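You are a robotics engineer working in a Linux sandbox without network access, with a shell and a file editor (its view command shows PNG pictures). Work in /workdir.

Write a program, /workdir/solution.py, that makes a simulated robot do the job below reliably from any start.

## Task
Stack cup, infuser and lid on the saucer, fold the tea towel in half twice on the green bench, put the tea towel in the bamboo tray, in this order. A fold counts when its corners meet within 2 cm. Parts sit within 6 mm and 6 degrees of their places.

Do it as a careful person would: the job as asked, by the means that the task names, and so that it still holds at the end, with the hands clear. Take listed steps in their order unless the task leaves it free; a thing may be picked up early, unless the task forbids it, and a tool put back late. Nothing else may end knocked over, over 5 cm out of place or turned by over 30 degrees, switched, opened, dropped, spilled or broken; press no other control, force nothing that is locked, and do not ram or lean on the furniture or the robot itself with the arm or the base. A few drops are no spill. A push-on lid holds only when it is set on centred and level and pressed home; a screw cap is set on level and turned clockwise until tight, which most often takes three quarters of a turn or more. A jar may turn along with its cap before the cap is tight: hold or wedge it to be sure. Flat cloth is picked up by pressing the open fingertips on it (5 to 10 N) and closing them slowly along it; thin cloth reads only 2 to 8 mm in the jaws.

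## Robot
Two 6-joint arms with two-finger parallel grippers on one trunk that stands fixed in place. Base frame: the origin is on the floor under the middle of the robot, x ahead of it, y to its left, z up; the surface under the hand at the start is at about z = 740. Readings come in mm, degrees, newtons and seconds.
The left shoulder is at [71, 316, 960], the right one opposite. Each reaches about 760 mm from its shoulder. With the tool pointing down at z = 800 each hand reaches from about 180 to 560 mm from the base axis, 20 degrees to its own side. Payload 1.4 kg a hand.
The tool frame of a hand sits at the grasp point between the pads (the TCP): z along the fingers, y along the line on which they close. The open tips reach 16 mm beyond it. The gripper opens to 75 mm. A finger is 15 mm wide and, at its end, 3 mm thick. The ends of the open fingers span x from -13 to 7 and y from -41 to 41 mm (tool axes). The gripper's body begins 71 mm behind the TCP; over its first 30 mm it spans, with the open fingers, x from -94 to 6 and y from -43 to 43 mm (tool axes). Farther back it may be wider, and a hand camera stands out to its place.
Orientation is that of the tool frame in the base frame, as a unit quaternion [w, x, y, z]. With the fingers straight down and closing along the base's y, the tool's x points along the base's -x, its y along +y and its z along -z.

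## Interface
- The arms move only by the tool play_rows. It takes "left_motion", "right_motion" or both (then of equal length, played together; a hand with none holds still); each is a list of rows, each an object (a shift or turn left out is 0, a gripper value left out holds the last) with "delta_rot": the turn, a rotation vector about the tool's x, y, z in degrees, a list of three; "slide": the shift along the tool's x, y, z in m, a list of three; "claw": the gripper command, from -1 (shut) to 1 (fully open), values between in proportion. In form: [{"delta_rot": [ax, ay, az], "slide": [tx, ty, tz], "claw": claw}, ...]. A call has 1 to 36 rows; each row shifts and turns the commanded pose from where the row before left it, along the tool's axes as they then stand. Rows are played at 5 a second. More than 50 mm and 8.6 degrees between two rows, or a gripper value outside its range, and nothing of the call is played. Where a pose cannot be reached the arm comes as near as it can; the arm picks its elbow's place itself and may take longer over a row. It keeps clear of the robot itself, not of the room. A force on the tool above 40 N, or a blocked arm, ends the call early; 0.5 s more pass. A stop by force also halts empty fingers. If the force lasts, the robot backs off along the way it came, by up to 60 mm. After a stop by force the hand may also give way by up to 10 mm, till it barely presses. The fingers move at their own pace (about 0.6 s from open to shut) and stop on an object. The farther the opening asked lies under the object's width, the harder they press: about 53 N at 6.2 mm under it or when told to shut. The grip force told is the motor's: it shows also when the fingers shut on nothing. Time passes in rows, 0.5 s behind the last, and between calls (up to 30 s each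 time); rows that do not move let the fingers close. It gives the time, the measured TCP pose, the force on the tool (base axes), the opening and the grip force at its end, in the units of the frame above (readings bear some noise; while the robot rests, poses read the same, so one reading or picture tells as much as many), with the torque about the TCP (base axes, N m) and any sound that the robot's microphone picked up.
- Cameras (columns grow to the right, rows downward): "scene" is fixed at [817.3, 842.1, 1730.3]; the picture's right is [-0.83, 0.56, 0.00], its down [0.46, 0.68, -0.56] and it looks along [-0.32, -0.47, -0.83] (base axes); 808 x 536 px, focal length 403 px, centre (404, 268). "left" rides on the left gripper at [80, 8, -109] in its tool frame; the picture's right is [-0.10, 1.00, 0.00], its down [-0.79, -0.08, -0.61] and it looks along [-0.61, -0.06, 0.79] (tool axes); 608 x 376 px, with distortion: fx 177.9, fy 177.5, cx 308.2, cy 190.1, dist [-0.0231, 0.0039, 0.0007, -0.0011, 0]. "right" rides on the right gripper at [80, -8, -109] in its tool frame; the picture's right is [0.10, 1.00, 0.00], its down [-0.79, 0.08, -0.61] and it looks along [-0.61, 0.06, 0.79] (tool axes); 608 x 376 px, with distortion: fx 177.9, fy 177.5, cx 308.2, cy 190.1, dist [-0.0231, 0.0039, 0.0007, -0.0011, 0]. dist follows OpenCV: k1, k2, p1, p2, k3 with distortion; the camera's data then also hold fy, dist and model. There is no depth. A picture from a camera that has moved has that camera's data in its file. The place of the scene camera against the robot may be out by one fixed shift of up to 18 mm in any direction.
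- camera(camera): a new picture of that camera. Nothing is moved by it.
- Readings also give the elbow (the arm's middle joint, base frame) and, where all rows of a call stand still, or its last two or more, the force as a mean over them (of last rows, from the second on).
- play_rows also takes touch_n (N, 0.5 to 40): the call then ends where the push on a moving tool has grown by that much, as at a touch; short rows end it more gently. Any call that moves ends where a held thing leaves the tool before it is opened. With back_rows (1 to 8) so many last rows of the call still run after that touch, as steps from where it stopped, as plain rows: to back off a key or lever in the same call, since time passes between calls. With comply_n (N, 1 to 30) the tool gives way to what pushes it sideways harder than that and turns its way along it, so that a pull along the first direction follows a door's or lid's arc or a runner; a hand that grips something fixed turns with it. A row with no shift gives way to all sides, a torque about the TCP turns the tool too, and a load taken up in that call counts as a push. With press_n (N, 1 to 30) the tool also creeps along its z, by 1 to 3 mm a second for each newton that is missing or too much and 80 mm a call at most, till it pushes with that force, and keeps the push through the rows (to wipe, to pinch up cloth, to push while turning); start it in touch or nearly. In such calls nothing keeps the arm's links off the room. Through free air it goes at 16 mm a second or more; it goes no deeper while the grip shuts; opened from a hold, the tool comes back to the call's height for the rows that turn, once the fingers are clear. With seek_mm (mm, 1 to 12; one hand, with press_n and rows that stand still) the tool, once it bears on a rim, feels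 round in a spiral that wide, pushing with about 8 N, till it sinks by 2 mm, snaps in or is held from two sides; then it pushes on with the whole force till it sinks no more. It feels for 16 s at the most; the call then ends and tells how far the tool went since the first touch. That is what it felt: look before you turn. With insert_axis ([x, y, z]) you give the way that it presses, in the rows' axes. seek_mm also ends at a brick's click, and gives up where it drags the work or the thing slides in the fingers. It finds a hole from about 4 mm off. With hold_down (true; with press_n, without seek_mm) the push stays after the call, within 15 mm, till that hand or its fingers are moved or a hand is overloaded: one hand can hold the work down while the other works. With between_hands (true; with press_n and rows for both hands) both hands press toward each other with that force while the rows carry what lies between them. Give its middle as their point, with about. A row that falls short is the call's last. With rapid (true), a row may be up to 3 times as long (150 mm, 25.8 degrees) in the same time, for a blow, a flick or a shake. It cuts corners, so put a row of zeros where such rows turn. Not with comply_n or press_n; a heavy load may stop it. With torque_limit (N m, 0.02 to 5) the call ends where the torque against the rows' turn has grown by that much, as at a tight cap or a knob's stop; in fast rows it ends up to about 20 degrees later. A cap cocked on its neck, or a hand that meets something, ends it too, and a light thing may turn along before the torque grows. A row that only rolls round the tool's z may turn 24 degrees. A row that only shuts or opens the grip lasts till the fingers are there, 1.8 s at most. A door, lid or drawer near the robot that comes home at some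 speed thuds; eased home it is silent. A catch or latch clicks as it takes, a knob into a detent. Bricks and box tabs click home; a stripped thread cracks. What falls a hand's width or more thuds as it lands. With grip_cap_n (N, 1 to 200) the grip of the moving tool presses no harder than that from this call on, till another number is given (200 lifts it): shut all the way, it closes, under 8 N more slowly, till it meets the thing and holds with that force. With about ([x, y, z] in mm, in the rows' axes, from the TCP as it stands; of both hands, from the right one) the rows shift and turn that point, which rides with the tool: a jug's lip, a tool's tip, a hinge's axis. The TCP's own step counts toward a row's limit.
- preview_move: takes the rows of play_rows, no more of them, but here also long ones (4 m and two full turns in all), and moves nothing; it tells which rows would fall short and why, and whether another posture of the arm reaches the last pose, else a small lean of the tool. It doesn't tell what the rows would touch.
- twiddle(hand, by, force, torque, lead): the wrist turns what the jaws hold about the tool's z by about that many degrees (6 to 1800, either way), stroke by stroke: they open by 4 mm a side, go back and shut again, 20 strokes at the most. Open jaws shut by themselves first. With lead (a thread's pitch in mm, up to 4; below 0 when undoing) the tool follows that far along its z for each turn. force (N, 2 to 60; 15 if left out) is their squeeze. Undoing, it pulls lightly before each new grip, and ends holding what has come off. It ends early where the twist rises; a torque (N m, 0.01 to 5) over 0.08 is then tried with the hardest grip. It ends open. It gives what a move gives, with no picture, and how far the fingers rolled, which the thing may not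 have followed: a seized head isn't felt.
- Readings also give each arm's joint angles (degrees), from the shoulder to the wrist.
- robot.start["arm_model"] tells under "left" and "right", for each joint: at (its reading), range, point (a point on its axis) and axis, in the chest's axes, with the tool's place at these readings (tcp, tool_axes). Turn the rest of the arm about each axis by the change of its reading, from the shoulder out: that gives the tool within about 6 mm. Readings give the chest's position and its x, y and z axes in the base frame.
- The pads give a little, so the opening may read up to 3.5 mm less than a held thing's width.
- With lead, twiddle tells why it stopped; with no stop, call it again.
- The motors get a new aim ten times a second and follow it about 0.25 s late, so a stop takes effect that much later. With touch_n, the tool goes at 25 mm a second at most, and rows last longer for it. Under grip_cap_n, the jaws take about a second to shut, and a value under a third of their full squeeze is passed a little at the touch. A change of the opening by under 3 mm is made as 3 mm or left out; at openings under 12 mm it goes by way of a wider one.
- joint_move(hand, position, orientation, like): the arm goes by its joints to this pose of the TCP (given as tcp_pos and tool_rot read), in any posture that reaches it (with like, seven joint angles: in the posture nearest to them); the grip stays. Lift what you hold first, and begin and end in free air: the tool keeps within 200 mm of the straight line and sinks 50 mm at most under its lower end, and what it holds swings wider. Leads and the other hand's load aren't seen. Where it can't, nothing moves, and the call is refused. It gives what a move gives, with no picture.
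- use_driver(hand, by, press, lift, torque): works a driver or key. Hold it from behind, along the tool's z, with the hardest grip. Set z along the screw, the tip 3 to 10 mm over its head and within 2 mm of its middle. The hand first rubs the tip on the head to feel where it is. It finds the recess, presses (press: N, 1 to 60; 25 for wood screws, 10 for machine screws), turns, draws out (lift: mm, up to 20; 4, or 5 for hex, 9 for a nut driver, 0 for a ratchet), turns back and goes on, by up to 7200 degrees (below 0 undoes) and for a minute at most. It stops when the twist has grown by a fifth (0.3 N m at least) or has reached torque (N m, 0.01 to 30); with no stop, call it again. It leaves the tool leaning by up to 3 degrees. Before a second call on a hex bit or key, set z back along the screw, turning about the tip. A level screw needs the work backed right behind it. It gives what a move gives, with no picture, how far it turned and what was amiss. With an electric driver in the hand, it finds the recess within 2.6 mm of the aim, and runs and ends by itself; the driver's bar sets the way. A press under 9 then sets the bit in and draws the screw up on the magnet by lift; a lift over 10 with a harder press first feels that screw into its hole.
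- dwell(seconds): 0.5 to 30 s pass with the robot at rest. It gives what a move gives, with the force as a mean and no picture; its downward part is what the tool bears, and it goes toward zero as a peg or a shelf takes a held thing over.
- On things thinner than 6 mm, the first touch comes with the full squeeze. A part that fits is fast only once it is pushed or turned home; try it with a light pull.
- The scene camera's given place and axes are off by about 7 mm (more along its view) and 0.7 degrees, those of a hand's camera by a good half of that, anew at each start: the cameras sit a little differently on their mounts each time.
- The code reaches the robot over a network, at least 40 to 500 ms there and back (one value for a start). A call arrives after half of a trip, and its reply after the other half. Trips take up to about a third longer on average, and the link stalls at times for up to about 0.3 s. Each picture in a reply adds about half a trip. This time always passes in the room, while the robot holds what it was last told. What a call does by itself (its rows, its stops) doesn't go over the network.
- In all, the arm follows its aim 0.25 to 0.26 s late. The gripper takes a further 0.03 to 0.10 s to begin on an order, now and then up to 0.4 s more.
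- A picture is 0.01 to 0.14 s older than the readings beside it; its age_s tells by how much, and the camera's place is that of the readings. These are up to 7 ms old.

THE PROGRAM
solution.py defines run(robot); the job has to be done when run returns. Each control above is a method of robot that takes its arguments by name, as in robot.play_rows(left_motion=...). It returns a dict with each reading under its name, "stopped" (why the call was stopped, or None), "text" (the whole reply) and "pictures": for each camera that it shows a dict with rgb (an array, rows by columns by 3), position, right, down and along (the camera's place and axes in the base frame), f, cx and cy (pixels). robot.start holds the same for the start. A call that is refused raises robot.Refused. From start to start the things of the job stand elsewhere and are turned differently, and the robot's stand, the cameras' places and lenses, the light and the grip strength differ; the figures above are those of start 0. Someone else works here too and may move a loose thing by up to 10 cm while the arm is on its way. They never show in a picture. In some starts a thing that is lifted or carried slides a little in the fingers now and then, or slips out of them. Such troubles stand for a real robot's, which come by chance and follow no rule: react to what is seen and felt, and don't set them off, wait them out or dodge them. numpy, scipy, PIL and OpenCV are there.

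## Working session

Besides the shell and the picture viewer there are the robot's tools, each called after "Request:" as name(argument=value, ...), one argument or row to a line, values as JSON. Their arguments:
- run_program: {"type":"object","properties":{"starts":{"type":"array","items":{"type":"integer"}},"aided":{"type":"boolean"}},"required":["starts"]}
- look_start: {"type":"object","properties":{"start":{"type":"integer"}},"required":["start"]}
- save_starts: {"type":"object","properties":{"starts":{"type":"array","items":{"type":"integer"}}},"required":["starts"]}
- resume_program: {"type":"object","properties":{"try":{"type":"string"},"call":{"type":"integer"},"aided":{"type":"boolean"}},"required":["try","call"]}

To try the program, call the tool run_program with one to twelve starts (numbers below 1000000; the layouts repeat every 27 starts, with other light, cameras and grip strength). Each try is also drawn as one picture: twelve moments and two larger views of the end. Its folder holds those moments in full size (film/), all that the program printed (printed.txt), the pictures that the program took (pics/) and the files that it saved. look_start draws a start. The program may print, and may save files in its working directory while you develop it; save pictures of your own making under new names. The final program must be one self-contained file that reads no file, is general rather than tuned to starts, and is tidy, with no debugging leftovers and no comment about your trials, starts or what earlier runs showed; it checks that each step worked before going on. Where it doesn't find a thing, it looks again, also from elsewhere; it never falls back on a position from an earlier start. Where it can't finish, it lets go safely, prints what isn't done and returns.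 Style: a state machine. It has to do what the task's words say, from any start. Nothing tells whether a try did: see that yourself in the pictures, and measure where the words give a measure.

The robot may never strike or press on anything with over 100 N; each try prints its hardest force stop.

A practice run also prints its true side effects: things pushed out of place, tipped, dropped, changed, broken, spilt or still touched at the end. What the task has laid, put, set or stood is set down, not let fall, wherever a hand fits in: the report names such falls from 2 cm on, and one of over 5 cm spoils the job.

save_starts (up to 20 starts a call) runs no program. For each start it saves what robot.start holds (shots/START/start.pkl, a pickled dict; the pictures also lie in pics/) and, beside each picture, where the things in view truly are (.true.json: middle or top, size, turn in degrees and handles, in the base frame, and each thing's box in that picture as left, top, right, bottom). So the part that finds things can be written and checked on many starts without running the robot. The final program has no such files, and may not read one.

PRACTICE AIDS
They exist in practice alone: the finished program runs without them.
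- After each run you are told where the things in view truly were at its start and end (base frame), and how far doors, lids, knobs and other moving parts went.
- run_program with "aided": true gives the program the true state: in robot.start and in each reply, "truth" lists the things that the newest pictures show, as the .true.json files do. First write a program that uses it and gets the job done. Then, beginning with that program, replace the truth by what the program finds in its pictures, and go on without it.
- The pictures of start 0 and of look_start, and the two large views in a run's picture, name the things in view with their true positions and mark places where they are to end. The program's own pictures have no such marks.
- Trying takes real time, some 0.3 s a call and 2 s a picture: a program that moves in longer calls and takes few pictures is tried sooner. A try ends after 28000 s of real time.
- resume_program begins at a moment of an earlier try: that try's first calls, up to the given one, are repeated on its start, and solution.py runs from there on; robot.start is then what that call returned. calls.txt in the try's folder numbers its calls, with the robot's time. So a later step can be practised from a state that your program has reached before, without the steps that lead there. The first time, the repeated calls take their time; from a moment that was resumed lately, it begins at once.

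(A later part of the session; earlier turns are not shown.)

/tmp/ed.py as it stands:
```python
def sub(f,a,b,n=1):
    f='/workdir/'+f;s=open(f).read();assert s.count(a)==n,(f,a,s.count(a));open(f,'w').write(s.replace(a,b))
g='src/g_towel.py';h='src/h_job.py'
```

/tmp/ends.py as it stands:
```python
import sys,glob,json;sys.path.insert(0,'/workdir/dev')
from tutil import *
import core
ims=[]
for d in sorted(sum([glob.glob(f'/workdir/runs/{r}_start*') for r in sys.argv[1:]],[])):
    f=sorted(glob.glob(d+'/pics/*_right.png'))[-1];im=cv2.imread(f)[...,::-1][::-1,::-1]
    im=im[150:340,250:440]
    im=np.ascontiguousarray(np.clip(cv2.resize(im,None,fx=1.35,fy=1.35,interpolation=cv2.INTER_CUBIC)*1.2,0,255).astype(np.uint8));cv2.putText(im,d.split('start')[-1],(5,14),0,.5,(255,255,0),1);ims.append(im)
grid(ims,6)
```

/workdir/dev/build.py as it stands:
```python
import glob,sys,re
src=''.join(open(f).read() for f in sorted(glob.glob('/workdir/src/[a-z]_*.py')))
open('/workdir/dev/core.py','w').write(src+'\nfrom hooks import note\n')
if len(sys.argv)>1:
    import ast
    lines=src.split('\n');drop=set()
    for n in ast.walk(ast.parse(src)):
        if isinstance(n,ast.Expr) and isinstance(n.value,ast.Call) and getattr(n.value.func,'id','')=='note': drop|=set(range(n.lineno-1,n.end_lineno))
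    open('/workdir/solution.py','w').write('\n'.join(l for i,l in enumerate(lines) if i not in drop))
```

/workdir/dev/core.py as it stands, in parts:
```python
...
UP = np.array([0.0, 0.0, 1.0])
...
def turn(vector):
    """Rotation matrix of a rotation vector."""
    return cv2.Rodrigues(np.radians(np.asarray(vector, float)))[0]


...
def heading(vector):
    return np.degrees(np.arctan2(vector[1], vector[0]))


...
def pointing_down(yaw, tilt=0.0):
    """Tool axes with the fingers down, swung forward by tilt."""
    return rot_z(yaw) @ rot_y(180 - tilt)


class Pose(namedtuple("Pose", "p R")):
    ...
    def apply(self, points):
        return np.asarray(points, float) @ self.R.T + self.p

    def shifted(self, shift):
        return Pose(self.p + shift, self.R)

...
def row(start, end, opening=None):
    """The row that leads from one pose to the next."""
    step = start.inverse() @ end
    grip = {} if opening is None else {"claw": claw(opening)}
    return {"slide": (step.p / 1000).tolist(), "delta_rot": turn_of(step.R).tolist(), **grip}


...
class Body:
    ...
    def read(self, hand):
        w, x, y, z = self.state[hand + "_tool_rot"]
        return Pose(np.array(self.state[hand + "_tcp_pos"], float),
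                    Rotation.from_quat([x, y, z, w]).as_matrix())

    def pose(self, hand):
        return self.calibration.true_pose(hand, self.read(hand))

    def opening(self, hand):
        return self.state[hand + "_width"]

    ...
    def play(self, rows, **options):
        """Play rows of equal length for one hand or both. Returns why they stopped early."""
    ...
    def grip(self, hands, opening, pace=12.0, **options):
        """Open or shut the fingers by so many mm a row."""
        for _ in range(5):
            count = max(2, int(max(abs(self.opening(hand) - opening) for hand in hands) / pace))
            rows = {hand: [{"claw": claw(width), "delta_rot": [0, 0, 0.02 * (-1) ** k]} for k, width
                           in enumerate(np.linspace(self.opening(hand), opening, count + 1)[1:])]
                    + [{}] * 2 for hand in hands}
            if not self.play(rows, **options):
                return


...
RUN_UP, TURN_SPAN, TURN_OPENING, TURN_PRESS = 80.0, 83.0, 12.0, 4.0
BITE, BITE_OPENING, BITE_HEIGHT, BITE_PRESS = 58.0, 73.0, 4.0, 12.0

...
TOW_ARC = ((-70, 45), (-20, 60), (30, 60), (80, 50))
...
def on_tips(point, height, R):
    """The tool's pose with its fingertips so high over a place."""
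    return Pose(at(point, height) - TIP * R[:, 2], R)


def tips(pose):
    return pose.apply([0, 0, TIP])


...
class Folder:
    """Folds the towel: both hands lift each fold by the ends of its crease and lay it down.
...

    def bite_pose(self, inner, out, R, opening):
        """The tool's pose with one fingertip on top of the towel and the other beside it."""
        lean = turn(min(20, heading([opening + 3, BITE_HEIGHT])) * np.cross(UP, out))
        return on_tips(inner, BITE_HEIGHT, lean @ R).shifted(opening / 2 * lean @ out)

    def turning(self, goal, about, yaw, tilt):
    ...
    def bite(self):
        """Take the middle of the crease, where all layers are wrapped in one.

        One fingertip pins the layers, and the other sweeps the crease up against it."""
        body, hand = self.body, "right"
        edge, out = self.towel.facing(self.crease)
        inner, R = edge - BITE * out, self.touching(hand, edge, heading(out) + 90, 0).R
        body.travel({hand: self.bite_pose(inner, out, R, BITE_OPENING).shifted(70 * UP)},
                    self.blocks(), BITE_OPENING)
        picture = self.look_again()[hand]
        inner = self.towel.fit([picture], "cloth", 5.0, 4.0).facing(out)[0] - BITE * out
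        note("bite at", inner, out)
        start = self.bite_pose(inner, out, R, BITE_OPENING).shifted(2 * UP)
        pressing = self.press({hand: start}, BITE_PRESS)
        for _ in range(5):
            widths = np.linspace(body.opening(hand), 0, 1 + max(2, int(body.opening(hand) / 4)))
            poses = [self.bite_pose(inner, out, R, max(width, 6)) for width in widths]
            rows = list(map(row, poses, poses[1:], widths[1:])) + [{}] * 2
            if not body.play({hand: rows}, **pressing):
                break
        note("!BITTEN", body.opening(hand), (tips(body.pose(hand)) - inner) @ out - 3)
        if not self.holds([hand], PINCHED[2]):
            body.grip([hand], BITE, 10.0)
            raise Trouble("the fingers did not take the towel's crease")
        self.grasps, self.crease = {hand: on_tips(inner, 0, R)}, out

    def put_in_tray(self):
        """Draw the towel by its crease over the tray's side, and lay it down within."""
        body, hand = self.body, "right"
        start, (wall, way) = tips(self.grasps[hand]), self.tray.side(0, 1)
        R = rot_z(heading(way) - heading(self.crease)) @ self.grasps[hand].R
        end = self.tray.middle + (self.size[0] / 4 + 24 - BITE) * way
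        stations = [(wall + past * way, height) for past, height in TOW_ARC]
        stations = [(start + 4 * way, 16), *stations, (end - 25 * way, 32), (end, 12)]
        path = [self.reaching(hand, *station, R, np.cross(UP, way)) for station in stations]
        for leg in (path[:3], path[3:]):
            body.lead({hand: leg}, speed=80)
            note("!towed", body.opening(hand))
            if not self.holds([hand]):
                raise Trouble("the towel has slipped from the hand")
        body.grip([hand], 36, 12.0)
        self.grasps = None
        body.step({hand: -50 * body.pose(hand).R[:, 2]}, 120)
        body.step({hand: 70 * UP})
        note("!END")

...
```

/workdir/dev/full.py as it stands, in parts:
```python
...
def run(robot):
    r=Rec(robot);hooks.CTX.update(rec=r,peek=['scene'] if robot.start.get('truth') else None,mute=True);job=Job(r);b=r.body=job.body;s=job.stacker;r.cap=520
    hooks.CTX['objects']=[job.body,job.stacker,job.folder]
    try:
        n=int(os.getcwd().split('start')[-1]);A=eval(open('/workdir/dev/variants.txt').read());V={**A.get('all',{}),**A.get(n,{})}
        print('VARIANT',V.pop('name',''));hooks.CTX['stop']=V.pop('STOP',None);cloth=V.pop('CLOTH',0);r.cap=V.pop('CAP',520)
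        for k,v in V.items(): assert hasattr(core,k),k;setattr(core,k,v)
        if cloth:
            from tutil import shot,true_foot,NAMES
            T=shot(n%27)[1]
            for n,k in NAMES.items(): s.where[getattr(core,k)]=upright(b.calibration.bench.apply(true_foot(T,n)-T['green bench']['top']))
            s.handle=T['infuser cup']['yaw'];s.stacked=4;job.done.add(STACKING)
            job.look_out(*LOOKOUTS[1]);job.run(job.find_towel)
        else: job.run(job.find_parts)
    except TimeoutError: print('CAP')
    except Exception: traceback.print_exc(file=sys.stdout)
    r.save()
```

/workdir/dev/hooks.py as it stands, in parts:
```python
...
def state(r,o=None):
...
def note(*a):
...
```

```bash
cd /workdir && python3 - <<'E'
exec(open('/tmp/ed.py').read())
f='src/g_towel.py'
sub(f,"BITE, BITE_OPENING, BITE_HEIGHT, BITE_PRESS = 58.0, 73.0, 4.0, 12.0",
"BITE, BITE_OPENING, BITE_HEIGHT, BITE_PRESS = 50.0, 66.0, 4.0, 12.0\nPINNING_MOMENT, ROLL_STEP, BITE_ASIDE, KEEP_HEIGHT = 0.15, 0.7, 0.0, 0")
sub(f,'''    def bite_pose(self, inner, out, R, opening):
        """The tool's pose with one fingertip on top of the towel and the other beside it."""
        lean = turn(min(20, heading([opening + 3, BITE_HEIGHT])) * np.cross(UP, out))
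        return on_tips(inner, BITE_HEIGHT, lean @ R).shifted(opening / 2 * lean @ out)
''','''    def bite_pose(self, inner, out, R, opening, lower=0.0):
        """The tool's pose with one fingertip on top of the towel and the other beside it."""
        height = BITE_HEIGHT - lower * (1 if KEEP_HEIGHT else (opening + 3) / (BITE_OPENING + 3))
        lean = turn(min(20, heading([opening + 3, height])) * np.cross(UP, out))
        return on_tips(inner, BITE_HEIGHT, lean @ R).shifted(opening / 2 * lean @ out)
''')
sub(f,'''        note("bite at", inner, out)
''','''        inner = inner + BITE_ASIDE * np.cross(UP, out)
        note("bite at", inner, out, body.state[hand + "_moment"])
''')
sub(f,'''        for _ in range(5):
            widths = np.linspace(body.opening(hand), 0, 1 + max(2, int(body.opening(hand) / 4)))
            poses = [self.bite_pose(inner, out, R, max(width, 6)) for width in widths]
''','''        lower = 0.0
        while lower < 6 and np.cross(UP, out) @ body.state[hand + "_moment"] < PINNING_MOMENT:
            poses = [self.bite_pose(inner, out, R, BITE_OPENING, lower + k * ROLL_STEP) for k in (0, 1)]
            body.play({hand: [row(*poses), {}, {}]}, **pressing)
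            lower += ROLL_STEP
            note("roll", lower, body.state[hand + "_moment"][0], body.state[hand + "_wrist_force"], 69 * body.pose(hand).R[2, 1], tips(body.pose(hand)))
        for _ in range(5):
            widths = np.linspace(body.opening(hand), 0, 1 + max(2, int(body.opening(hand) / 4)))
            poses = [self.bite_pose(inner, out, R, max(width, 6), lower) for width in widths]
''')
sub(f,'''        end = self.tray.middle + (self.size[0] / 4 + 24 - BITE) * way
        stations = [(wall + past * way, height) for past, height in TOW_ARC]
''','''        aside = BITE_ASIDE * np.cross(UP, way)
        end = self.tray.middle + (self.size[0] / 4 + 20 - BITE) * way + aside
        stations = [(wall + past * way + aside, height) for past, height in TOW_ARC]
''')
sub(f,'''note("!BITTEN", body.opening(hand), (tips(body.pose(hand)) - inner) @ out - 3)''','''note("!BITTEN", body.opening(hand), (tips(body.pose(hand)) - inner) @ out - 3, body.state[hand + "_wrist_force"])''')
V={'all':{'CLOTH':1}}
for i in range(12):
    k,a=i%2,(i//2)%2
    V[312+i]={'name':f"{'AB'[k]}{15*a}",'KEEP_HEIGHT':k,'BITE_ASIDE':15.*a}
open('dev/variants.txt','w').write(str(V))
E
python3 dev/build.py && cd dev && python3 -c "
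import core,numpy as np
from core import *
f=Folder(None,None);R=pointing_down(0);out=np.array([0,-1.,0]);inner=np.array([400,-200,740.])
for lo in (0,.7,2.8):
  for w in (66,6):
    p=f.bite_pose(inner,out,R,w,lo);print(lo,w,np.round(p.apply([0,w/2+1.5,16]),1),np.round(p.apply([0,-w/2-1.5,16]),1))
" && cd .. && cat solution.py
```

```text
0 66 [ 400.  -198.5  744.1] [ 400.  -267.4  740.1]
0 6 [ 400.  -198.6  744.5] [ 400.  -207.   741.4]
0.7 66 [ 400.  -198.5  744.1] [ 400.  -267.4  740.8]
0.7 6 [ 400.  -198.6  744.5] [ 400.  -207.   741.4]
2.8 66 [ 400.  -198.5  744. ] [ 400.  -267.5  742.8]
2.8 6 [ 400.  -198.6  744.5] [ 400.  -207.   741.4]
import sys;sys.path.insert(0,'/workdir/dev')
from full import run
```

Request:
run_program(
  starts=[312,313,314,315,316,317,318,319,320,321,322,323],
  aided=true,
)

```text
start 312: the program ran to its end; ended at 205 s after 203 calls; force stops 0; side effects: none; picture: runs/156_start312/film.png
truly, at the start (base frame, mm): saucer middle [374.0, 298.0, 748.0], turned -28.0 degrees; infuser cup middle [215.0, 325.0, 776.0], turned -73.0 degrees; steel infuser middle [579.0, 139.0, 769.0], turned 62.0 degrees; cup lid middle [489.0, 474.0, 755.0], turned -133.0 degrees; tea towel middle [341.0, -21.0, 741.0], its own corners [[203.0, -258.0, 741.0], [513.0, -238.0, 741.0], [481.0, 219.0, 741.0], [168.0, 195.0, 743.0]], 99% lying open; green bench top [495.0, -50.0, 740.0], turned -90.0 degrees; linen tray top [345.0, -420.0, 745.0], turned -90.0 degrees
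truly, at the end (base frame, mm): saucer middle [374.0, 298.0, 748.0], turned -28.0 degrees; infuser cup middle [215.0, 325.0, 776.0], turned -73.0 degrees; steel infuser middle [637.0, 131.0, 769.0], turned 46.0 degrees; cup lid middle [489.0, 474.0, 755.0], turned -133.0 degrees; tea towel middle [348.0, -428.0, 751.0], its own corners [[459.0, -369.0, 746.0], [464.0, -372.0, 750.0], [472.0, -375.0, 748.0], [467.0, -372.0, 747.0]], 24% lying open; green bench top [495.0, -50.0, 740.0], turned -90.0 degrees; linen tray top [345.0, -420.0, 745.0], turned -90.0 degrees; bamboo tray middle [345.0, -420.0, 755.0], turned -90.0 degrees
VARIANT A0
done: stack the tea set
done: fold the towel twice
done: put the towel in the tray

start 313: the program ran to its end; ended at 200 s after 191 calls; force stops 0; side effects: none; picture: runs/156_start313/film.png
truly, at the start (base frame, mm): saucer middle [516.0, 313.0, 748.0], turned -82.0 degrees; infuser cup middle [318.0, 414.0, 776.0], turned 137.0 degrees; steel infuser middle [720.0, 327.0, 769.0], turned -131.0 degrees; cup lid middle [512.0, 450.0, 755.0], turned -92.0 degrees; tea towel middle [507.0, -9.0, 741.0], its own corners [[359.0, -240.0, 741.0], [670.0, -233.0, 741.0], [657.0, 224.0, 741.0], [343.0, 214.0, 743.0]], 99% lying open; green bench top [595.0, 0.0, 740.0], turned -90.0 degrees; linen tray top [445.0, -370.0, 745.0], turned -90.0 degrees; bamboo tray middle [445.0, -370.0, 755.0], turned -90.0 degrees
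truly, at the end (base frame, mm): saucer middle [516.0, 313.0, 748.0], turned -82.0 degrees; infuser cup middle [318.0, 414.0, 776.0], turned 137.0 degrees; steel infuser middle [720.0, 327.0, 769.0], turned -131.0 degrees; cup lid middle [512.0, 450.0, 755.0], turned -92.0 degrees; tea towel middle [442.0, -373.0, 751.0], its own corners [[545.0, -305.0, 746.0], [558.0, -313.0, 750.0], [562.0, -311.0, 747.0], [550.0, -293.0, 749.0]], 25% lying open; green bench top [595.0, 0.0, 740.0], turned -90.0 degrees; linen tray top [445.0, -370.0, 745.0], turned -90.0 degrees; bamboo tray middle [445.0, -370.0, 755.0], turned -90.0 degrees
VARIANT B0
done: stack the tea set
done: fold the towel twice
done: put the towel in the tray

start 314: the program ran to its end; ended at 197 s after 207 calls; force stops 0; side effects: none; picture: runs/156_start314/film.png
truly, at the start (base frame, mm): saucer middle [460.0, 343.0, 748.0], turned -80.0 degrees; infuser cup middle [242.0, 377.0, 776.0], turned 62.0 degrees; steel infuser middle [599.0, 383.0, 769.0], turned 141.0 degrees; cup lid middle [731.0, 358.0, 755.0], turned 56.0 degrees; tea towel middle [378.0, -3.0, 741.0], its own corners [[230.0, -234.0, 741.0], [540.0, -228.0, 741.0], [529.0, 230.0, 741.0], [215.0, 221.0, 743.0]], 99% lying open; green bench top [545.0, 0.0, 740.0], turned -90.0 degrees; linen tray top [395.0, -370.0, 745.0], turned -90.0 degrees; bamboo tray middle [395.0, -370.0, 755.0], turned -90.0 degrees
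truly, at the end (base frame, mm): saucer middle [460.0, 343.0, 748.0], turned -80.0 degrees; infuser cup middle [242.0, 377.0, 776.0], turned 62.0 degrees; steel infuser middle [599.0, 383.0, 769.0], turned 141.0 degrees; cup lid middle [731.0, 358.0, 755.0], turned 56.0 degrees; tea towel middle [402.0, -374.0, 751.0], its own corners [[515.0, -319.0, 746.0], [517.0, -321.0, 750.0], [529.0, -326.0, 749.0], [524.0, -323.0, 747.0]], 24% lying open; green bench top [545.0, 0.0, 740.0], turned -90.0 degrees; linen tray top [395.0, -370.0, 745.0], turned -90.0 degrees; bamboo tray middle [395.0, -370.0, 755.0], turned -90.0 degrees
VARIANT A15
done: stack the tea set
done: fold the towel twice
done: put the towel in the tray

start 315: the program ran to its end; ended at 198 s after 180 calls; force stops 0; side effects: none; picture: runs/156_start315/film.png
truly, at the start (base frame, mm): saucer middle [483.0, 215.0, 748.0], turned 9.0 degrees; infuser cup middle [241.0, 248.0, 776.0], turned -17.0 degrees; steel infuser middle [700.0, 361.0, 769.0], turned -157.0 degrees; cup lid middle [716.0, 233.0, 755.0], turned 120.0 degrees; tea towel middle [397.0, -108.0, 741.0], its own corners [[253.0, -341.0, 741.0], [563.0, -330.0, 741.0], [544.0, 127.0, 741.0], [230.0, 113.0, 743.0]], 99% lying open; green bench top [545.0, -100.0, 740.0], turned -90.0 degrees; linen tray top [395.0, -470.0, 745.0], turned -90.0 degrees
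truly, at the end (base frame, mm): saucer middle [483.0, 215.0, 748.0], turned 9.0 degrees; infuser cup middle [241.0, 248.0, 776.0], turned -17.0 degrees; steel infuser middle [700.0, 361.0, 769.0], turned -157.0 degrees; cup lid middle [716.0, 233.0, 755.0], turned 120.0 degrees; tea towel middle [402.0, -474.0, 751.0], its own corners [[515.0, -419.0, 746.0], [521.0, -432.0, 750.0], [530.0, -427.0, 748.0], [524.0, -425.0, 747.0]], 24% lying open; green bench top [545.0, -100.0, 740.0], turned -90.0 degrees; linen tray top [395.0, -470.0, 745.0], turned -90.0 degrees; bamboo tray middle [395.0, -470.0, 755.0], turned -90.0 degrees
VARIANT B15
done: stack the tea set
done: fold the towel twice
done: put the towel in the tray

start 316: the program ran to its end; ended at 196 s after 172 calls; force stops 0; side effects: none; picture: runs/156_start316/film.png
truly, at the start (base frame, mm): saucer middle [400.0, 442.0, 748.0], turned -153.0 degrees; infuser cup middle [330.0, 254.0, 776.0], turned 37.0 degrees; steel infuser middle [613.0, 257.0, 769.0], turned 174.0 degrees; cup lid middle [542.0, 420.0, 755.0], turned -47.0 degrees; tea towel middle [376.0, -59.0, 741.0], its own corners [[215.0, -281.0, 741.0], [526.0, -292.0, 741.0], [539.0, 165.0, 741.0], [225.0, 173.0, 743.0]], 98% lying open; green bench top [545.0, -50.0, 740.0], turned -90.0 degrees; linen tray top [395.0, -420.0, 745.0], turned -90.0 degrees
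truly, at the end (base frame, mm): saucer middle [400.0, 442.0, 748.0], turned -153.0 degrees; infuser cup middle [330.0, 254.0, 776.0], turned 37.0 degrees; steel infuser middle [613.0, 257.0, 769.0], turned 174.0 degrees; cup lid middle [542.0, 420.0, 755.0], turned -47.0 degrees; tea towel middle [394.0, -423.0, 752.0], its own corners [[477.0, -370.0, 747.0], [512.0, -385.0, 748.0], [517.0, -371.0, 746.0], [508.0, -363.0, 746.0]], 24% lying open; green bench top [545.0, -50.0, 740.0], turned -90.0 degrees; linen tray top [395.0, -420.0, 745.0], turned -90.0 degrees; bamboo tray middle [395.0, -420.0, 755.0], turned -90.0 degrees
VARIANT A0
done: stack the tea set
done: fold the towel twice
done: put the towel in the tray

start 317: the program ran to its end; ended at 192 s after 180 calls; force stops 0; side effects: none; picture: runs/156_start317/film.png
truly, at the start (base frame, mm): saucer middle [359.0, 265.0, 748.0], turned -102.0 degrees; infuser cup middle [213.0, 267.0, 776.0], turned 76.0 degrees; steel infuser middle [640.0, 184.0, 769.0], turned 113.0 degrees; cup lid middle [363.0, 417.0, 755.0], turned -109.0 degrees; tea towel middle [378.0, -42.0, 741.0], its own corners [[211.0, -260.0, 741.0], [521.0, -279.0, 741.0], [547.0, 178.0, 741.0], [234.0, 194.0, 743.0]], 99% lying open; green bench top [495.0, -50.0, 740.0], turned -90.0 degrees; linen tray top [345.0, -420.0, 745.0], turned -90.0 degrees
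truly, at the end (base frame, mm): saucer middle [359.0, 265.0, 748.0], turned -102.0 degrees; infuser cup middle [213.0, 267.0, 776.0], turned 76.0 degrees; steel infuser middle [640.0, 184.0, 769.0], turned 113.0 degrees; cup lid middle [363.0, 417.0, 755.0], turned -109.0 degrees; tea towel middle [340.0, -413.0, 749.0], its own corners [[453.0, -352.0, 746.0], [452.0, -349.0, 751.0], [457.0, -343.0, 749.0], [455.0, -343.0, 748.0]], 26% lying open; green bench top [495.0, -50.0, 740.0], turned -90.0 degrees; linen tray top [345.0, -420.0, 745.0], turned -90.0 degrees; bamboo tray middle [345.0, -420.0, 755.0], turned -90.0 degrees
VARIANT B0
done: stack the tea set
done: fold the towel twice
done: put the towel in the tray

start 318: the program ran to its end; ended at 177 s after 171 calls; force stops 0; side effects: none; picture: runs/156_start318/film.png
truly, at the start (base frame, mm): saucer middle [493.0, 241.0, 748.0], turned -91.0 degrees; infuser cup middle [328.0, 221.0, 776.0], turned -2.0 degrees; steel infuser middle [675.0, 129.0, 769.0], turned 106.0 degrees; cup lid middle [557.0, 397.0, 755.0], turned 39.0 degrees; tea towel middle [460.0, -95.0, 741.0], its own corners [[305.0, -322.0, 741.0], [616.0, -324.0, 741.0], [617.0, 134.0, 741.0], [303.0, 133.0, 743.0]], 100% lying open; green bench top [595.0, -100.0, 740.0], turned -90.0 degrees; linen tray top [445.0, -470.0, 745.0], turned -90.0 degrees; bamboo tray middle [445.0, -470.0, 755.0], turned -90.0 degrees
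truly, at the end (base frame, mm): saucer middle [493.0, 241.0, 748.0], turned -91.0 degrees; infuser cup middle [328.0, 221.0, 776.0], turned -2.0 degrees; steel infuser middle [675.0, 129.0, 769.0], turned 106.0 degrees; cup lid middle [557.0, 397.0, 755.0], turned 39.0 degrees; tea towel middle [448.0, -466.0, 749.0], its own corners [[554.0, -397.0, 746.0], [556.0, -400.0, 751.0], [562.0, -391.0, 750.0], [561.0, -392.0, 748.0]], 25% lying open; green bench top [595.0, -100.0, 740.0], turned -90.0 degrees; linen tray top [445.0, -470.0, 745.0], turned -90.0 degrees; bamboo tray middle [445.0, -470.0, 755.0], turned -90.0 degrees
VARIANT A15
done: stack the tea set
done: fold the towel twice
done: put the towel in the tray

start 319: the program ran to its end; ended at 215 s after 180 calls; force stops 0; side effects: none; picture: runs/156_start319/film.png
truly, at the start (base frame, mm): saucer middle [382.0, 490.0, 748.0], turned 90.0 degrees; infuser cup middle [291.0, 305.0, 776.0], turned 139.0 degrees; steel infuser middle [534.0, 354.0, 769.0], turned 4.0 degrees; cup lid middle [660.0, 500.0, 755.0], turned 4.0 degrees; tea towel middle [459.0, 31.0, 741.0], its own corners [[253.0, -151.0, 741.0], [554.0, -229.0, 741.0], [668.0, 214.0, 741.0], [363.0, 291.0, 743.0]], 99% lying open; green bench top [545.0, 0.0, 740.0], turned -90.0 degrees; linen tray top [395.0, -370.0, 745.0], turned -90.0 degrees; bamboo tray middle [395.0, -370.0, 755.0], turned -90.0 degrees
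truly, at the end (base frame, mm): saucer middle [382.0, 490.0, 748.0], turned 90.0 degrees; infuser cup middle [291.0, 305.0, 776.0], turned 139.0 degrees; steel infuser middle [534.0, 354.0, 769.0], turned 4.0 degrees; cup lid middle [660.0, 500.0, 755.0], turned 4.0 degrees; tea towel middle [399.0, -363.0, 749.0], its own corners [[512.0, -303.0, 746.0], [512.0, -298.0, 751.0], [518.0, -296.0, 749.0], [513.0, -295.0, 747.0]], 26% lying open; green bench top [545.0, 0.0, 740.0], turned -90.0 degrees; linen tray top [395.0, -370.0, 745.0], turned -90.0 degrees; bamboo tray middle [395.0, -370.0, 755.0], turned -90.0 degrees
VARIANT B15
done: stack the tea set
done: fold the towel twice
done: put the towel in the tray

start 320: the program ran to its end; ended at 221 s after 190 calls; force stops 0; side effects: none; picture: runs/156_start320/film.png
truly, at the start (base frame, mm): saucer middle [557.0, 174.0, 748.0], turned -101.0 degrees; infuser cup middle [374.0, 231.0, 776.0], turned -69.0 degrees; steel infuser middle [737.0, 51.0, 769.0], turned -79.0 degrees; cup lid middle [531.0, 325.0, 755.0], turned 115.0 degrees; tea towel middle [510.0, -145.0, 741.0], its own corners [[355.0, -372.0, 741.0], [666.0, -374.0, 741.0], [667.0, 84.0, 741.0], [353.0, 83.0, 743.0]], 100% lying open; green bench top [645.0, -150.0, 740.0], turned -90.0 degrees; linen tray top [495.0, -520.0, 745.0], turned -90.0 degrees
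truly, at the end (base frame, mm): saucer middle [557.0, 174.0, 748.0], turned -101.0 degrees; infuser cup middle [374.0, 231.0, 776.0], turned -69.0 degrees; steel infuser middle [737.0, 51.0, 769.0], turned -79.0 degrees; cup lid middle [531.0, 325.0, 755.0], turned 115.0 degrees; tea towel middle [492.0, -530.0, 751.0], its own corners [[597.0, -452.0, 746.0], [590.0, -459.0, 750.0], [613.0, -463.0, 748.0], [599.0, -451.0, 748.0]], 24% lying open; green bench top [645.0, -150.0, 740.0], turned -90.0 degrees; linen tray top [495.0, -520.0, 745.0], turned -90.0 degrees; bamboo tray middle [495.0, -520.0, 755.0], turned -90.0 degrees
VARIANT A0
done: stack the tea set
done: fold the towel twice
done: put the towel in the tray

start 321: the program ran to its end; ended at 219 s after 200 calls; force stops 0; side effects: none; picture: runs/156_start321/film.png
truly, at the start (base frame, mm): saucer middle [469.0, 238.0, 748.0], turned -87.0 degrees; infuser cup middle [326.0, 282.0, 776.0], turned -116.0 degrees; steel infuser middle [615.0, 227.0, 769.0], turned -52.0 degrees; cup lid middle [602.0, 385.0, 755.0], turned 53.0 degrees; tea towel middle [445.0, -90.0, 741.0], its own corners [[290.0, -316.0, 741.0], [601.0, -319.0, 741.0], [602.0, 138.0, 741.0], [288.0, 138.0, 743.0]], 100% lying open; green bench top [595.0, -100.0, 740.0], turned -90.0 degrees; linen tray top [445.0, -470.0, 745.0], turned -90.0 degrees
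truly, at the end (base frame, mm): saucer middle [469.0, 238.0, 748.0], turned -87.0 degrees; infuser cup middle [326.0, 282.0, 776.0], turned -116.0 degrees; steel infuser middle [615.0, 227.0, 769.0], turned -52.0 degrees; cup lid middle [602.0, 385.0, 755.0], turned 53.0 degrees; tea towel middle [442.0, -470.0, 750.0], its own corners [[548.0, -402.0, 746.0], [551.0, -399.0, 750.0], [549.0, -383.0, 748.0], [544.0, -383.0, 746.0]], 26% lying open; green bench top [595.0, -100.0, 740.0], turned -90.0 degrees; linen tray top [445.0, -470.0, 745.0], turned -90.0 degrees; bamboo tray middle [445.0, -470.0, 755.0], turned -90.0 degrees
VARIANT B0
second_fold: the pinch did not take the towel well
done: stack the tea set
done: fold the towel twice
done: put the towel in the tray

start 322: the program ran to its end; ended at 189 s after 191 calls; force stops 0; side effects: none; picture: runs/156_start322/film.png
truly, at the start (base frame, mm): saucer middle [457.0, 272.0, 748.0], turned -63.0 degrees; infuser cup middle [269.0, 379.0, 776.0], turned 77.0 degrees; steel infuser middle [635.0, 170.0, 769.0], turned -73.0 degrees; cup lid middle [646.0, 341.0, 755.0], turned 5.0 degrees; tea towel middle [387.0, -21.0, 741.0], its own corners [[240.0, -252.0, 741.0], [550.0, -245.0, 741.0], [537.0, 213.0, 741.0], [223.0, 202.0, 743.0]], 99% lying open; green bench top [545.0, -50.0, 740.0], turned -90.0 degrees; linen tray top [395.0, -420.0, 745.0], turned -90.0 degrees; bamboo tray middle [395.0, -420.0, 755.0], turned -90.0 degrees
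truly, at the end (base frame, mm): saucer middle [457.0, 272.0, 748.0], turned -63.0 degrees; infuser cup middle [269.0, 379.0, 776.0], turned 77.0 degrees; steel infuser middle [635.0, 170.0, 769.0], turned -73.0 degrees; cup lid middle [646.0, 341.0, 755.0], turned 5.0 degrees; tea towel middle [399.0, -412.0, 748.0], its own corners [[506.0, -343.0, 746.0], [514.0, -356.0, 751.0], [516.0, -340.0, 750.0], [513.0, -340.0, 748.0]], 26% lying open; green bench top [545.0, -50.0, 740.0], turned -90.0 degrees; linen tray top [395.0, -420.0, 745.0], turned -90.0 degrees; bamboo tray middle [395.0, -420.0, 755.0], turned -90.0 degrees
VARIANT A15
done: stack the tea set
done: fold the towel twice
done: put the towel in the tray

start 323: the program ran to its end; ended at 195 s after 193 calls; force stops 0; side effects: none; picture: runs/156_start323/film.png
truly, at the start (base frame, mm): saucer middle [366.0, 341.0, 748.0], turned 89.0 degrees; infuser cup middle [212.0, 256.0, 776.0], turned -48.0 degrees; steel infuser middle [593.0, 196.0, 769.0], turned -65.0 degrees; cup lid middle [615.0, 346.0, 755.0], turned 19.0 degrees; tea towel middle [336.0, -110.0, 741.0], its own corners [[178.0, -334.0, 741.0], [488.0, -341.0, 741.0], [497.0, 116.0, 741.0], [183.0, 120.0, 743.0]], 99% lying open; green bench top [495.0, -100.0, 740.0], turned -90.0 degrees; linen tray top [345.0, -470.0, 745.0], turned -90.0 degrees; bamboo tray middle [345.0, -470.0, 755.0], turned -90.0 degrees
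truly, at the end (base frame, mm): saucer middle [366.0, 341.0, 748.0], turned 89.0 degrees; infuser cup middle [212.0, 256.0, 776.0], turned -48.0 degrees; steel infuser middle [593.0, 196.0, 769.0], turned -65.0 degrees; cup lid middle [615.0, 346.0, 755.0], turned 19.0 degrees; tea towel middle [350.0, -470.0, 751.0], its own corners [[456.0, -402.0, 746.0], [471.0, -427.0, 751.0], [478.0, -420.0, 750.0], [467.0, -406.0, 748.0]], 25% lying open; green bench top [495.0, -100.0, 740.0], turned -90.0 degrees; linen tray top [345.0, -470.0, 745.0], turned -90.0 degrees; bamboo tray middle [345.0, -470.0, 755.0], turned -90.0 degrees
VARIANT B15
done: stack the tea set
done: fold the towel twice
done: put the towel in the tray
```

```bash
cd /workdir; for d in runs/156_start*; do echo "== ${d##*/} $(grep VARIANT $d/printed.txt)"; grep -E "roll " $d/notes.txt | awk '{printf "%s:%s(%s) ", $4,$5,$7}'; echo;  grep -B1 "bite at" $d/notes.txt | grep -o "GAP.*at \S*" | tail -1; grep -E "BITTEN|towed|!END" $d/notes.txt | sed -E 's/^\[[0-9 ]+\] //; s/\|\| GAP//' | cut -c1-150; done 2>/dev/null; python3 /tmp/ends.py 156
```

```text
== 156_start312 VARIANT A0
0.70:-0.37(3.66) 1.40:0.07(3.13) 2.10:0.43(2.88) 
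GAP 13.1 [[-4,-6,-2],[-3,3,3],[5,3,1],[1,1,-1]] at [483,-85,743]
!BITTEN 4.10 -0.99 [-1.2,-3.2,13.3]  12.0 [[-5,-4,-2],[-2,2,3],[5,2,1],[2,1,-1]] at [486,-99,743] top 778.0
!towed 3.70  11.2 [[-5,-3,-2],[-2,2,2],[5,1,0],[2,1,0]] at [464,-216,744] top 827.0
!towed 4.10  14.9 [[-7,4,-2],[-1,-1,2],[6,-3,0],[2,1,-1]] at [464,-371,748] top 790.0
!END  14.5 [[-7,3,-2],[-1,0,2],[7,-3,0],[1,0,-1]] at [465,-369,748] top 776.0
== 156_start313 VARIANT B0
0.70:-0.32(3.53) 1.40:-0.12(2.98) 2.10:0.19(2.57) 
GAP 16.8 [[-5,-8,-2],[-1,1,2],[4,5,0],[2,2,-1]] at [558,-37,743]
!BITTEN 3.80 2.50 [1.0,-2.7,12.9]  15.8 [[-6,-6,-2],[-1,1,3],[5,4,1],[2,1,-1]] at [559,-49,743] top 781.0
!towed 3.80  14.0 [[-7,-5,-2],[0,-1,2],[5,1,0],[1,4,0]] at [560,-153,743] top 823.0
!towed 3.80  22.2 [[-9,2,-2],[4,-9,2],[9,-6,0],[-3,13,1]] at [550,-310,748] top 792.0
!END  21.7 [[-9,1,-2],[4,-8,2],[8,-6,-1],[-4,13,1]] at [551,-308,748] top 776.0
== 156_start314 VARIANT A15
0.70:-0.38(3.95) 1.40:-0.22(3.26) 2.10:0.15(2.70) 
GAP 14.8 [[-5,-6,-3],[-2,2,2],[6,3,1],[2,0,-1]] at [515,-37,744]
!BITTEN 3.80 -2.08 [-1.5,-3.3,13.3]  14.0 [[-5,-4,-3],[-3,2,2],[6,2,1],[1,1,-1]] at [518,-46,744] top 778.0
!towed 3.50  13.4 [[-6,-3,-1],[-2,1,3],[6,0,0],[1,2,-1]] at [530,-168,742] top 828.0
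!towed 3.50  15.1 [[-6,3,-2],[-5,0,3],[8,-3,1],[3,0,-1]] at [524,-321,748] top 791.0
!END  15.9 [[-6,3,-2],[-4,1,2],[8,-4,1],[3,-1,-1]] at [524,-319,748] top 783.0
== 156_start315 VARIANT B15
0.70:-0.37(4.00) 1.40:-0.14(3.31) 2.10:0.12(2.90) 2.80:0.54(2.63) 
GAP 12.4 [[-4,-5,-2],[0,-1,2],[4,3,0],[0,2,0]] at [510,-128,744]
!BITTEN 3.40 2.36 [2.4,-1.4,13.1]  12.8 [[-5,-3,-3],[1,-4,2],[4,5,1],[0,3,-1]] at [512,-137,744] top 786.0
!towed 3.40  13.7 [[-6,-2,-2],[0,-4,3],[6,4,1],[1,3,-1]] at [524,-255,743] top 828.0
!towed 3.40  17.3 [[-7,7,-2],[-2,-6,3],[8,-1,1],[2,1,-1]] at [524,-424,748] top 799.0
!END  17.1 [[-8,7,-2],[-1,-6,2],[8,-1,0],[1,1,-1]] at [526,-423,748] top 783.0
== 156_start316 VARIANT A0
0.70:-0.27(3.58) 1.40:-0.07(3.03) 2.10:0.40(2.59) 
GAP 15.4 [[-3,-9,-2],[-1,2,2],[3,5,0],[0,3,-1]] at [509,-88,743]
!BITTEN 3.80 -0.84 [-1.0,-4.7,12.9]  13.9 [[-4,-5,-2],[-1,-3,3],[4,5,1],[1,3,-1]] at [512,-102,743] top 782.0
!towed 3.80  13.2 [[-4,-5,-2],[-1,-4,3],[4,5,1],[1,3,-1]] at [507,-212,743] top 822.0
!towed 3.80  40.2 [[-26,4,-1],[8,-14,2],[14,0,-1],[5,9,-1]] at [500,-377,747] top 797.0
!END  40.0 [[-26,2,0],[8,-13,1],[14,1,-1],[5,9,-1]] at [501,-372,747] top 788.0
== 156_start317 VARIANT B0
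0.70:-0.37(4.00) 1.40:0.05(3.05) 2.10:0.39(2.76) 
GAP 15.8 [[-4,-9,-2],[0,1,2],[3,5,0],[1,4,-2]] at [492,-77,742]
!BITTEN 7.10 0.69 [1.0,-2.8,12.9]  15.4 [[-4,-9,-2],[-1,0,2],[3,4,0],[1,4,-2]] at [491,-84,742] top 760.0
!towed 3.10  14.9 [[-4,-8,-2],[-1,-2,3],[3,5,0],[1,4,-1]] at [475,-175,743] top 811.0
!towed 3.40  10.3 [[-1,-5,-2],[-2,-3,2],[3,4,0],[1,4,0]] at [466,-333,748] top 776.0
!END  10.3 [[-1,-5,-2],[-2,-2,2],[3,4,0],[1,4,0]] at [467,-335,748] top 766.0
== 156_start318 VARIANT A15
0.70:-0.36(3.84) 1.40:-0.21(3.27) 2.10:0.06(2.99) 2.80:0.45(2.56) 
GAP 17.3 [[-6,-8,-2],[-2,2,2],[5,5,0],[4,1,0]] at [542,-132,744]
!BITTEN 3.40 -10.33 [1.7,-0.5,12.2]  16.6 [[-6,-7,-2],[-2,2,3],[5,4,1],[4,1,-1]] at [539,-129,743] top 778.0
!towed 3.40  14.5 [[-5,-5,-2],[-3,-3,3],[4,6,1],[4,3,-1]] at [543,-229,743] top 812.0
!towed 3.40  12.2 [[-3,-1,-3],[-3,-5,2],[4,4,1],[3,2,-1]] at [552,-395,749] top 777.0
!END  10.9 [[-4,-2,-3],[-2,-5,2],[4,4,1],[3,3,-1]] at [553,-394,749] top 767.0
== 156_start319 VARIANT B15
0.70:-0.31(3.68) 1.40:0.09(3.23) 2.10:0.31(2.80) 
GAP 16.2 [[-4,-9,-2],[0,0,2],[4,5,0],[0,5,-2]] at [499,-48,742]
!BITTEN 7.80 1.79 [-2.5,-4.2,14.5]  16.8 [[-5,-9,-2],[0,-2,2],[4,5,0],[0,6,-2]] at [499,-53,742] top 762.0
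!towed 3.80  15.1 [[-5,-7,-2],[-1,-2,2],[5,5,0],[1,5,-2]] at [511,-139,742] top 812.0
!towed 3.80  8.4 [[-2,-5,-2],[-1,0,3],[4,1,1],[0,3,-1]] at [502,-302,748] top 776.0
!END  9.7 [[-2,-5,-2],[-2,0,3],[4,2,1],[-1,3,-1]] at [503,-302,748] top 772.0
== 156_start320 VARIANT A0
0.70:-0.34(3.94) 1.40:-0.23(3.68) 2.10:0.06(3.14) 2.80:0.38(2.73) 
GAP 26.4 [[-8,-10,-1],[-7,4,2],[15,3,0],[1,3,-1]] at [617,-112,742]
!BITTEN 3.80 -0.93 [-2.1,-3.0,12.8]  25.1 [[-7,-10,-1],[-8,3,2],[15,3,0],[1,4,-1]] at [610,-111,742] top 774.0
!towed 3.50  20.3 [[-5,-2,-2],[-8,1,2],[13,-2,0],[0,4,0]] at [612,-300,744] top 825.0
!towed 3.50  24.5 [[-3,5,-2],[-10,-4,3],[14,-8,0],[-1,6,0]] at [606,-459,748] top 788.0
!END  23.4 [[-3,4,-2],[-10,-3,2],[13,-7,0],[-1,5,0]] at [607,-457,748] top 782.0
== 156_start321 VARIANT B0
0.70:-0.28(3.70) 1.40:-0.02(3.17) 2.10:0.27(3.04) 
GAP 24.0 [[0,-15,-1],[4,-3,2],[0,9,0],[-5,8,-1]] at [556,-131,742]
!BITTEN 3.70 2.45 [3.2,-2.9,12.5]  24.0 [[1,-15,-1],[1,-4,3],[1,9,0],[-4,9,-1]] at [555,-131,742] top 774.0
!towed 3.70  24.0 [[1,-15,-1],[1,-4,3],[1,9,0],[-4,9,-1]] at [549,-237,742] top 823.0
!towed 3.70  19.1 [[0,-10,-2],[3,-8,2],[1,9,0],[-4,8,-2]] at [549,-394,748] top 787.0
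!END  19.4 [[0,-10,-2],[3,-7,2],[1,9,0],[-4,9,-2]] at [549,-393,748] top 774.0
== 156_start322 VARIANT A15
0.70:-0.38(3.77) 1.40:-0.10(3.06) 2.10:-0.04(2.92) 2.80:0.37(2.49) 
GAP 13.9 [[-4,-8,-2],[-2,2,2],[4,3,1],[2,2,-1]] at [506,-92,743]
!BITTEN 4.20 -3.59 [-1.6,-3.7,10.7]  13.9 [[-4,-6,-2],[-3,-3,3],[4,5,1],[2,3,-1]] at [505,-86,743] top 767.0
!towed 3.60  12.4 [[-4,-4,-2],[-2,-3,3],[4,4,1],[3,3,-1]] at [516,-191,743] top 823.0
!towed 3.60  16.3 [[-6,2,-3],[1,-11,2],[3,5,1],[1,5,-1]] at [510,-348,749] top 789.0
!END  16.3 [[-6,2,-3],[2,-11,2],[4,5,1],[1,5,-1]] at [510,-348,749] top 765.0
== 156_start323 VARIANT B15
0.70:-0.27(3.49) 1.40:-0.09(2.93) 2.10:0.28(2.65) 
GAP 13.9 [[-4,-7,-2],[-1,-1,3],[4,5,1],[0,3,-1]] at [485,-96,743]
!BITTEN 4.20 1.71 [2.6,-2.9,12.9]  13.1 [[-4,-5,-2],[-2,0,2],[5,4,0],[1,2,0]] at [486,-104,744] top 775.0
!towed 3.80  12.1 [[-6,-3,-2],[0,-2,3],[5,2,1],[0,4,-1]] at [473,-263,743] top 824.0
!towed 3.80  29.3 [[-12,12,-3],[2,-13,3],[10,-6,1],[-1,8,-1]] at [469,-415,749] top 785.0
!END  29.6 [[-12,12,-3],[3,-13,2],[10,-6,1],[-1,8,-1]] at [469,-414,749] top 781.0
```

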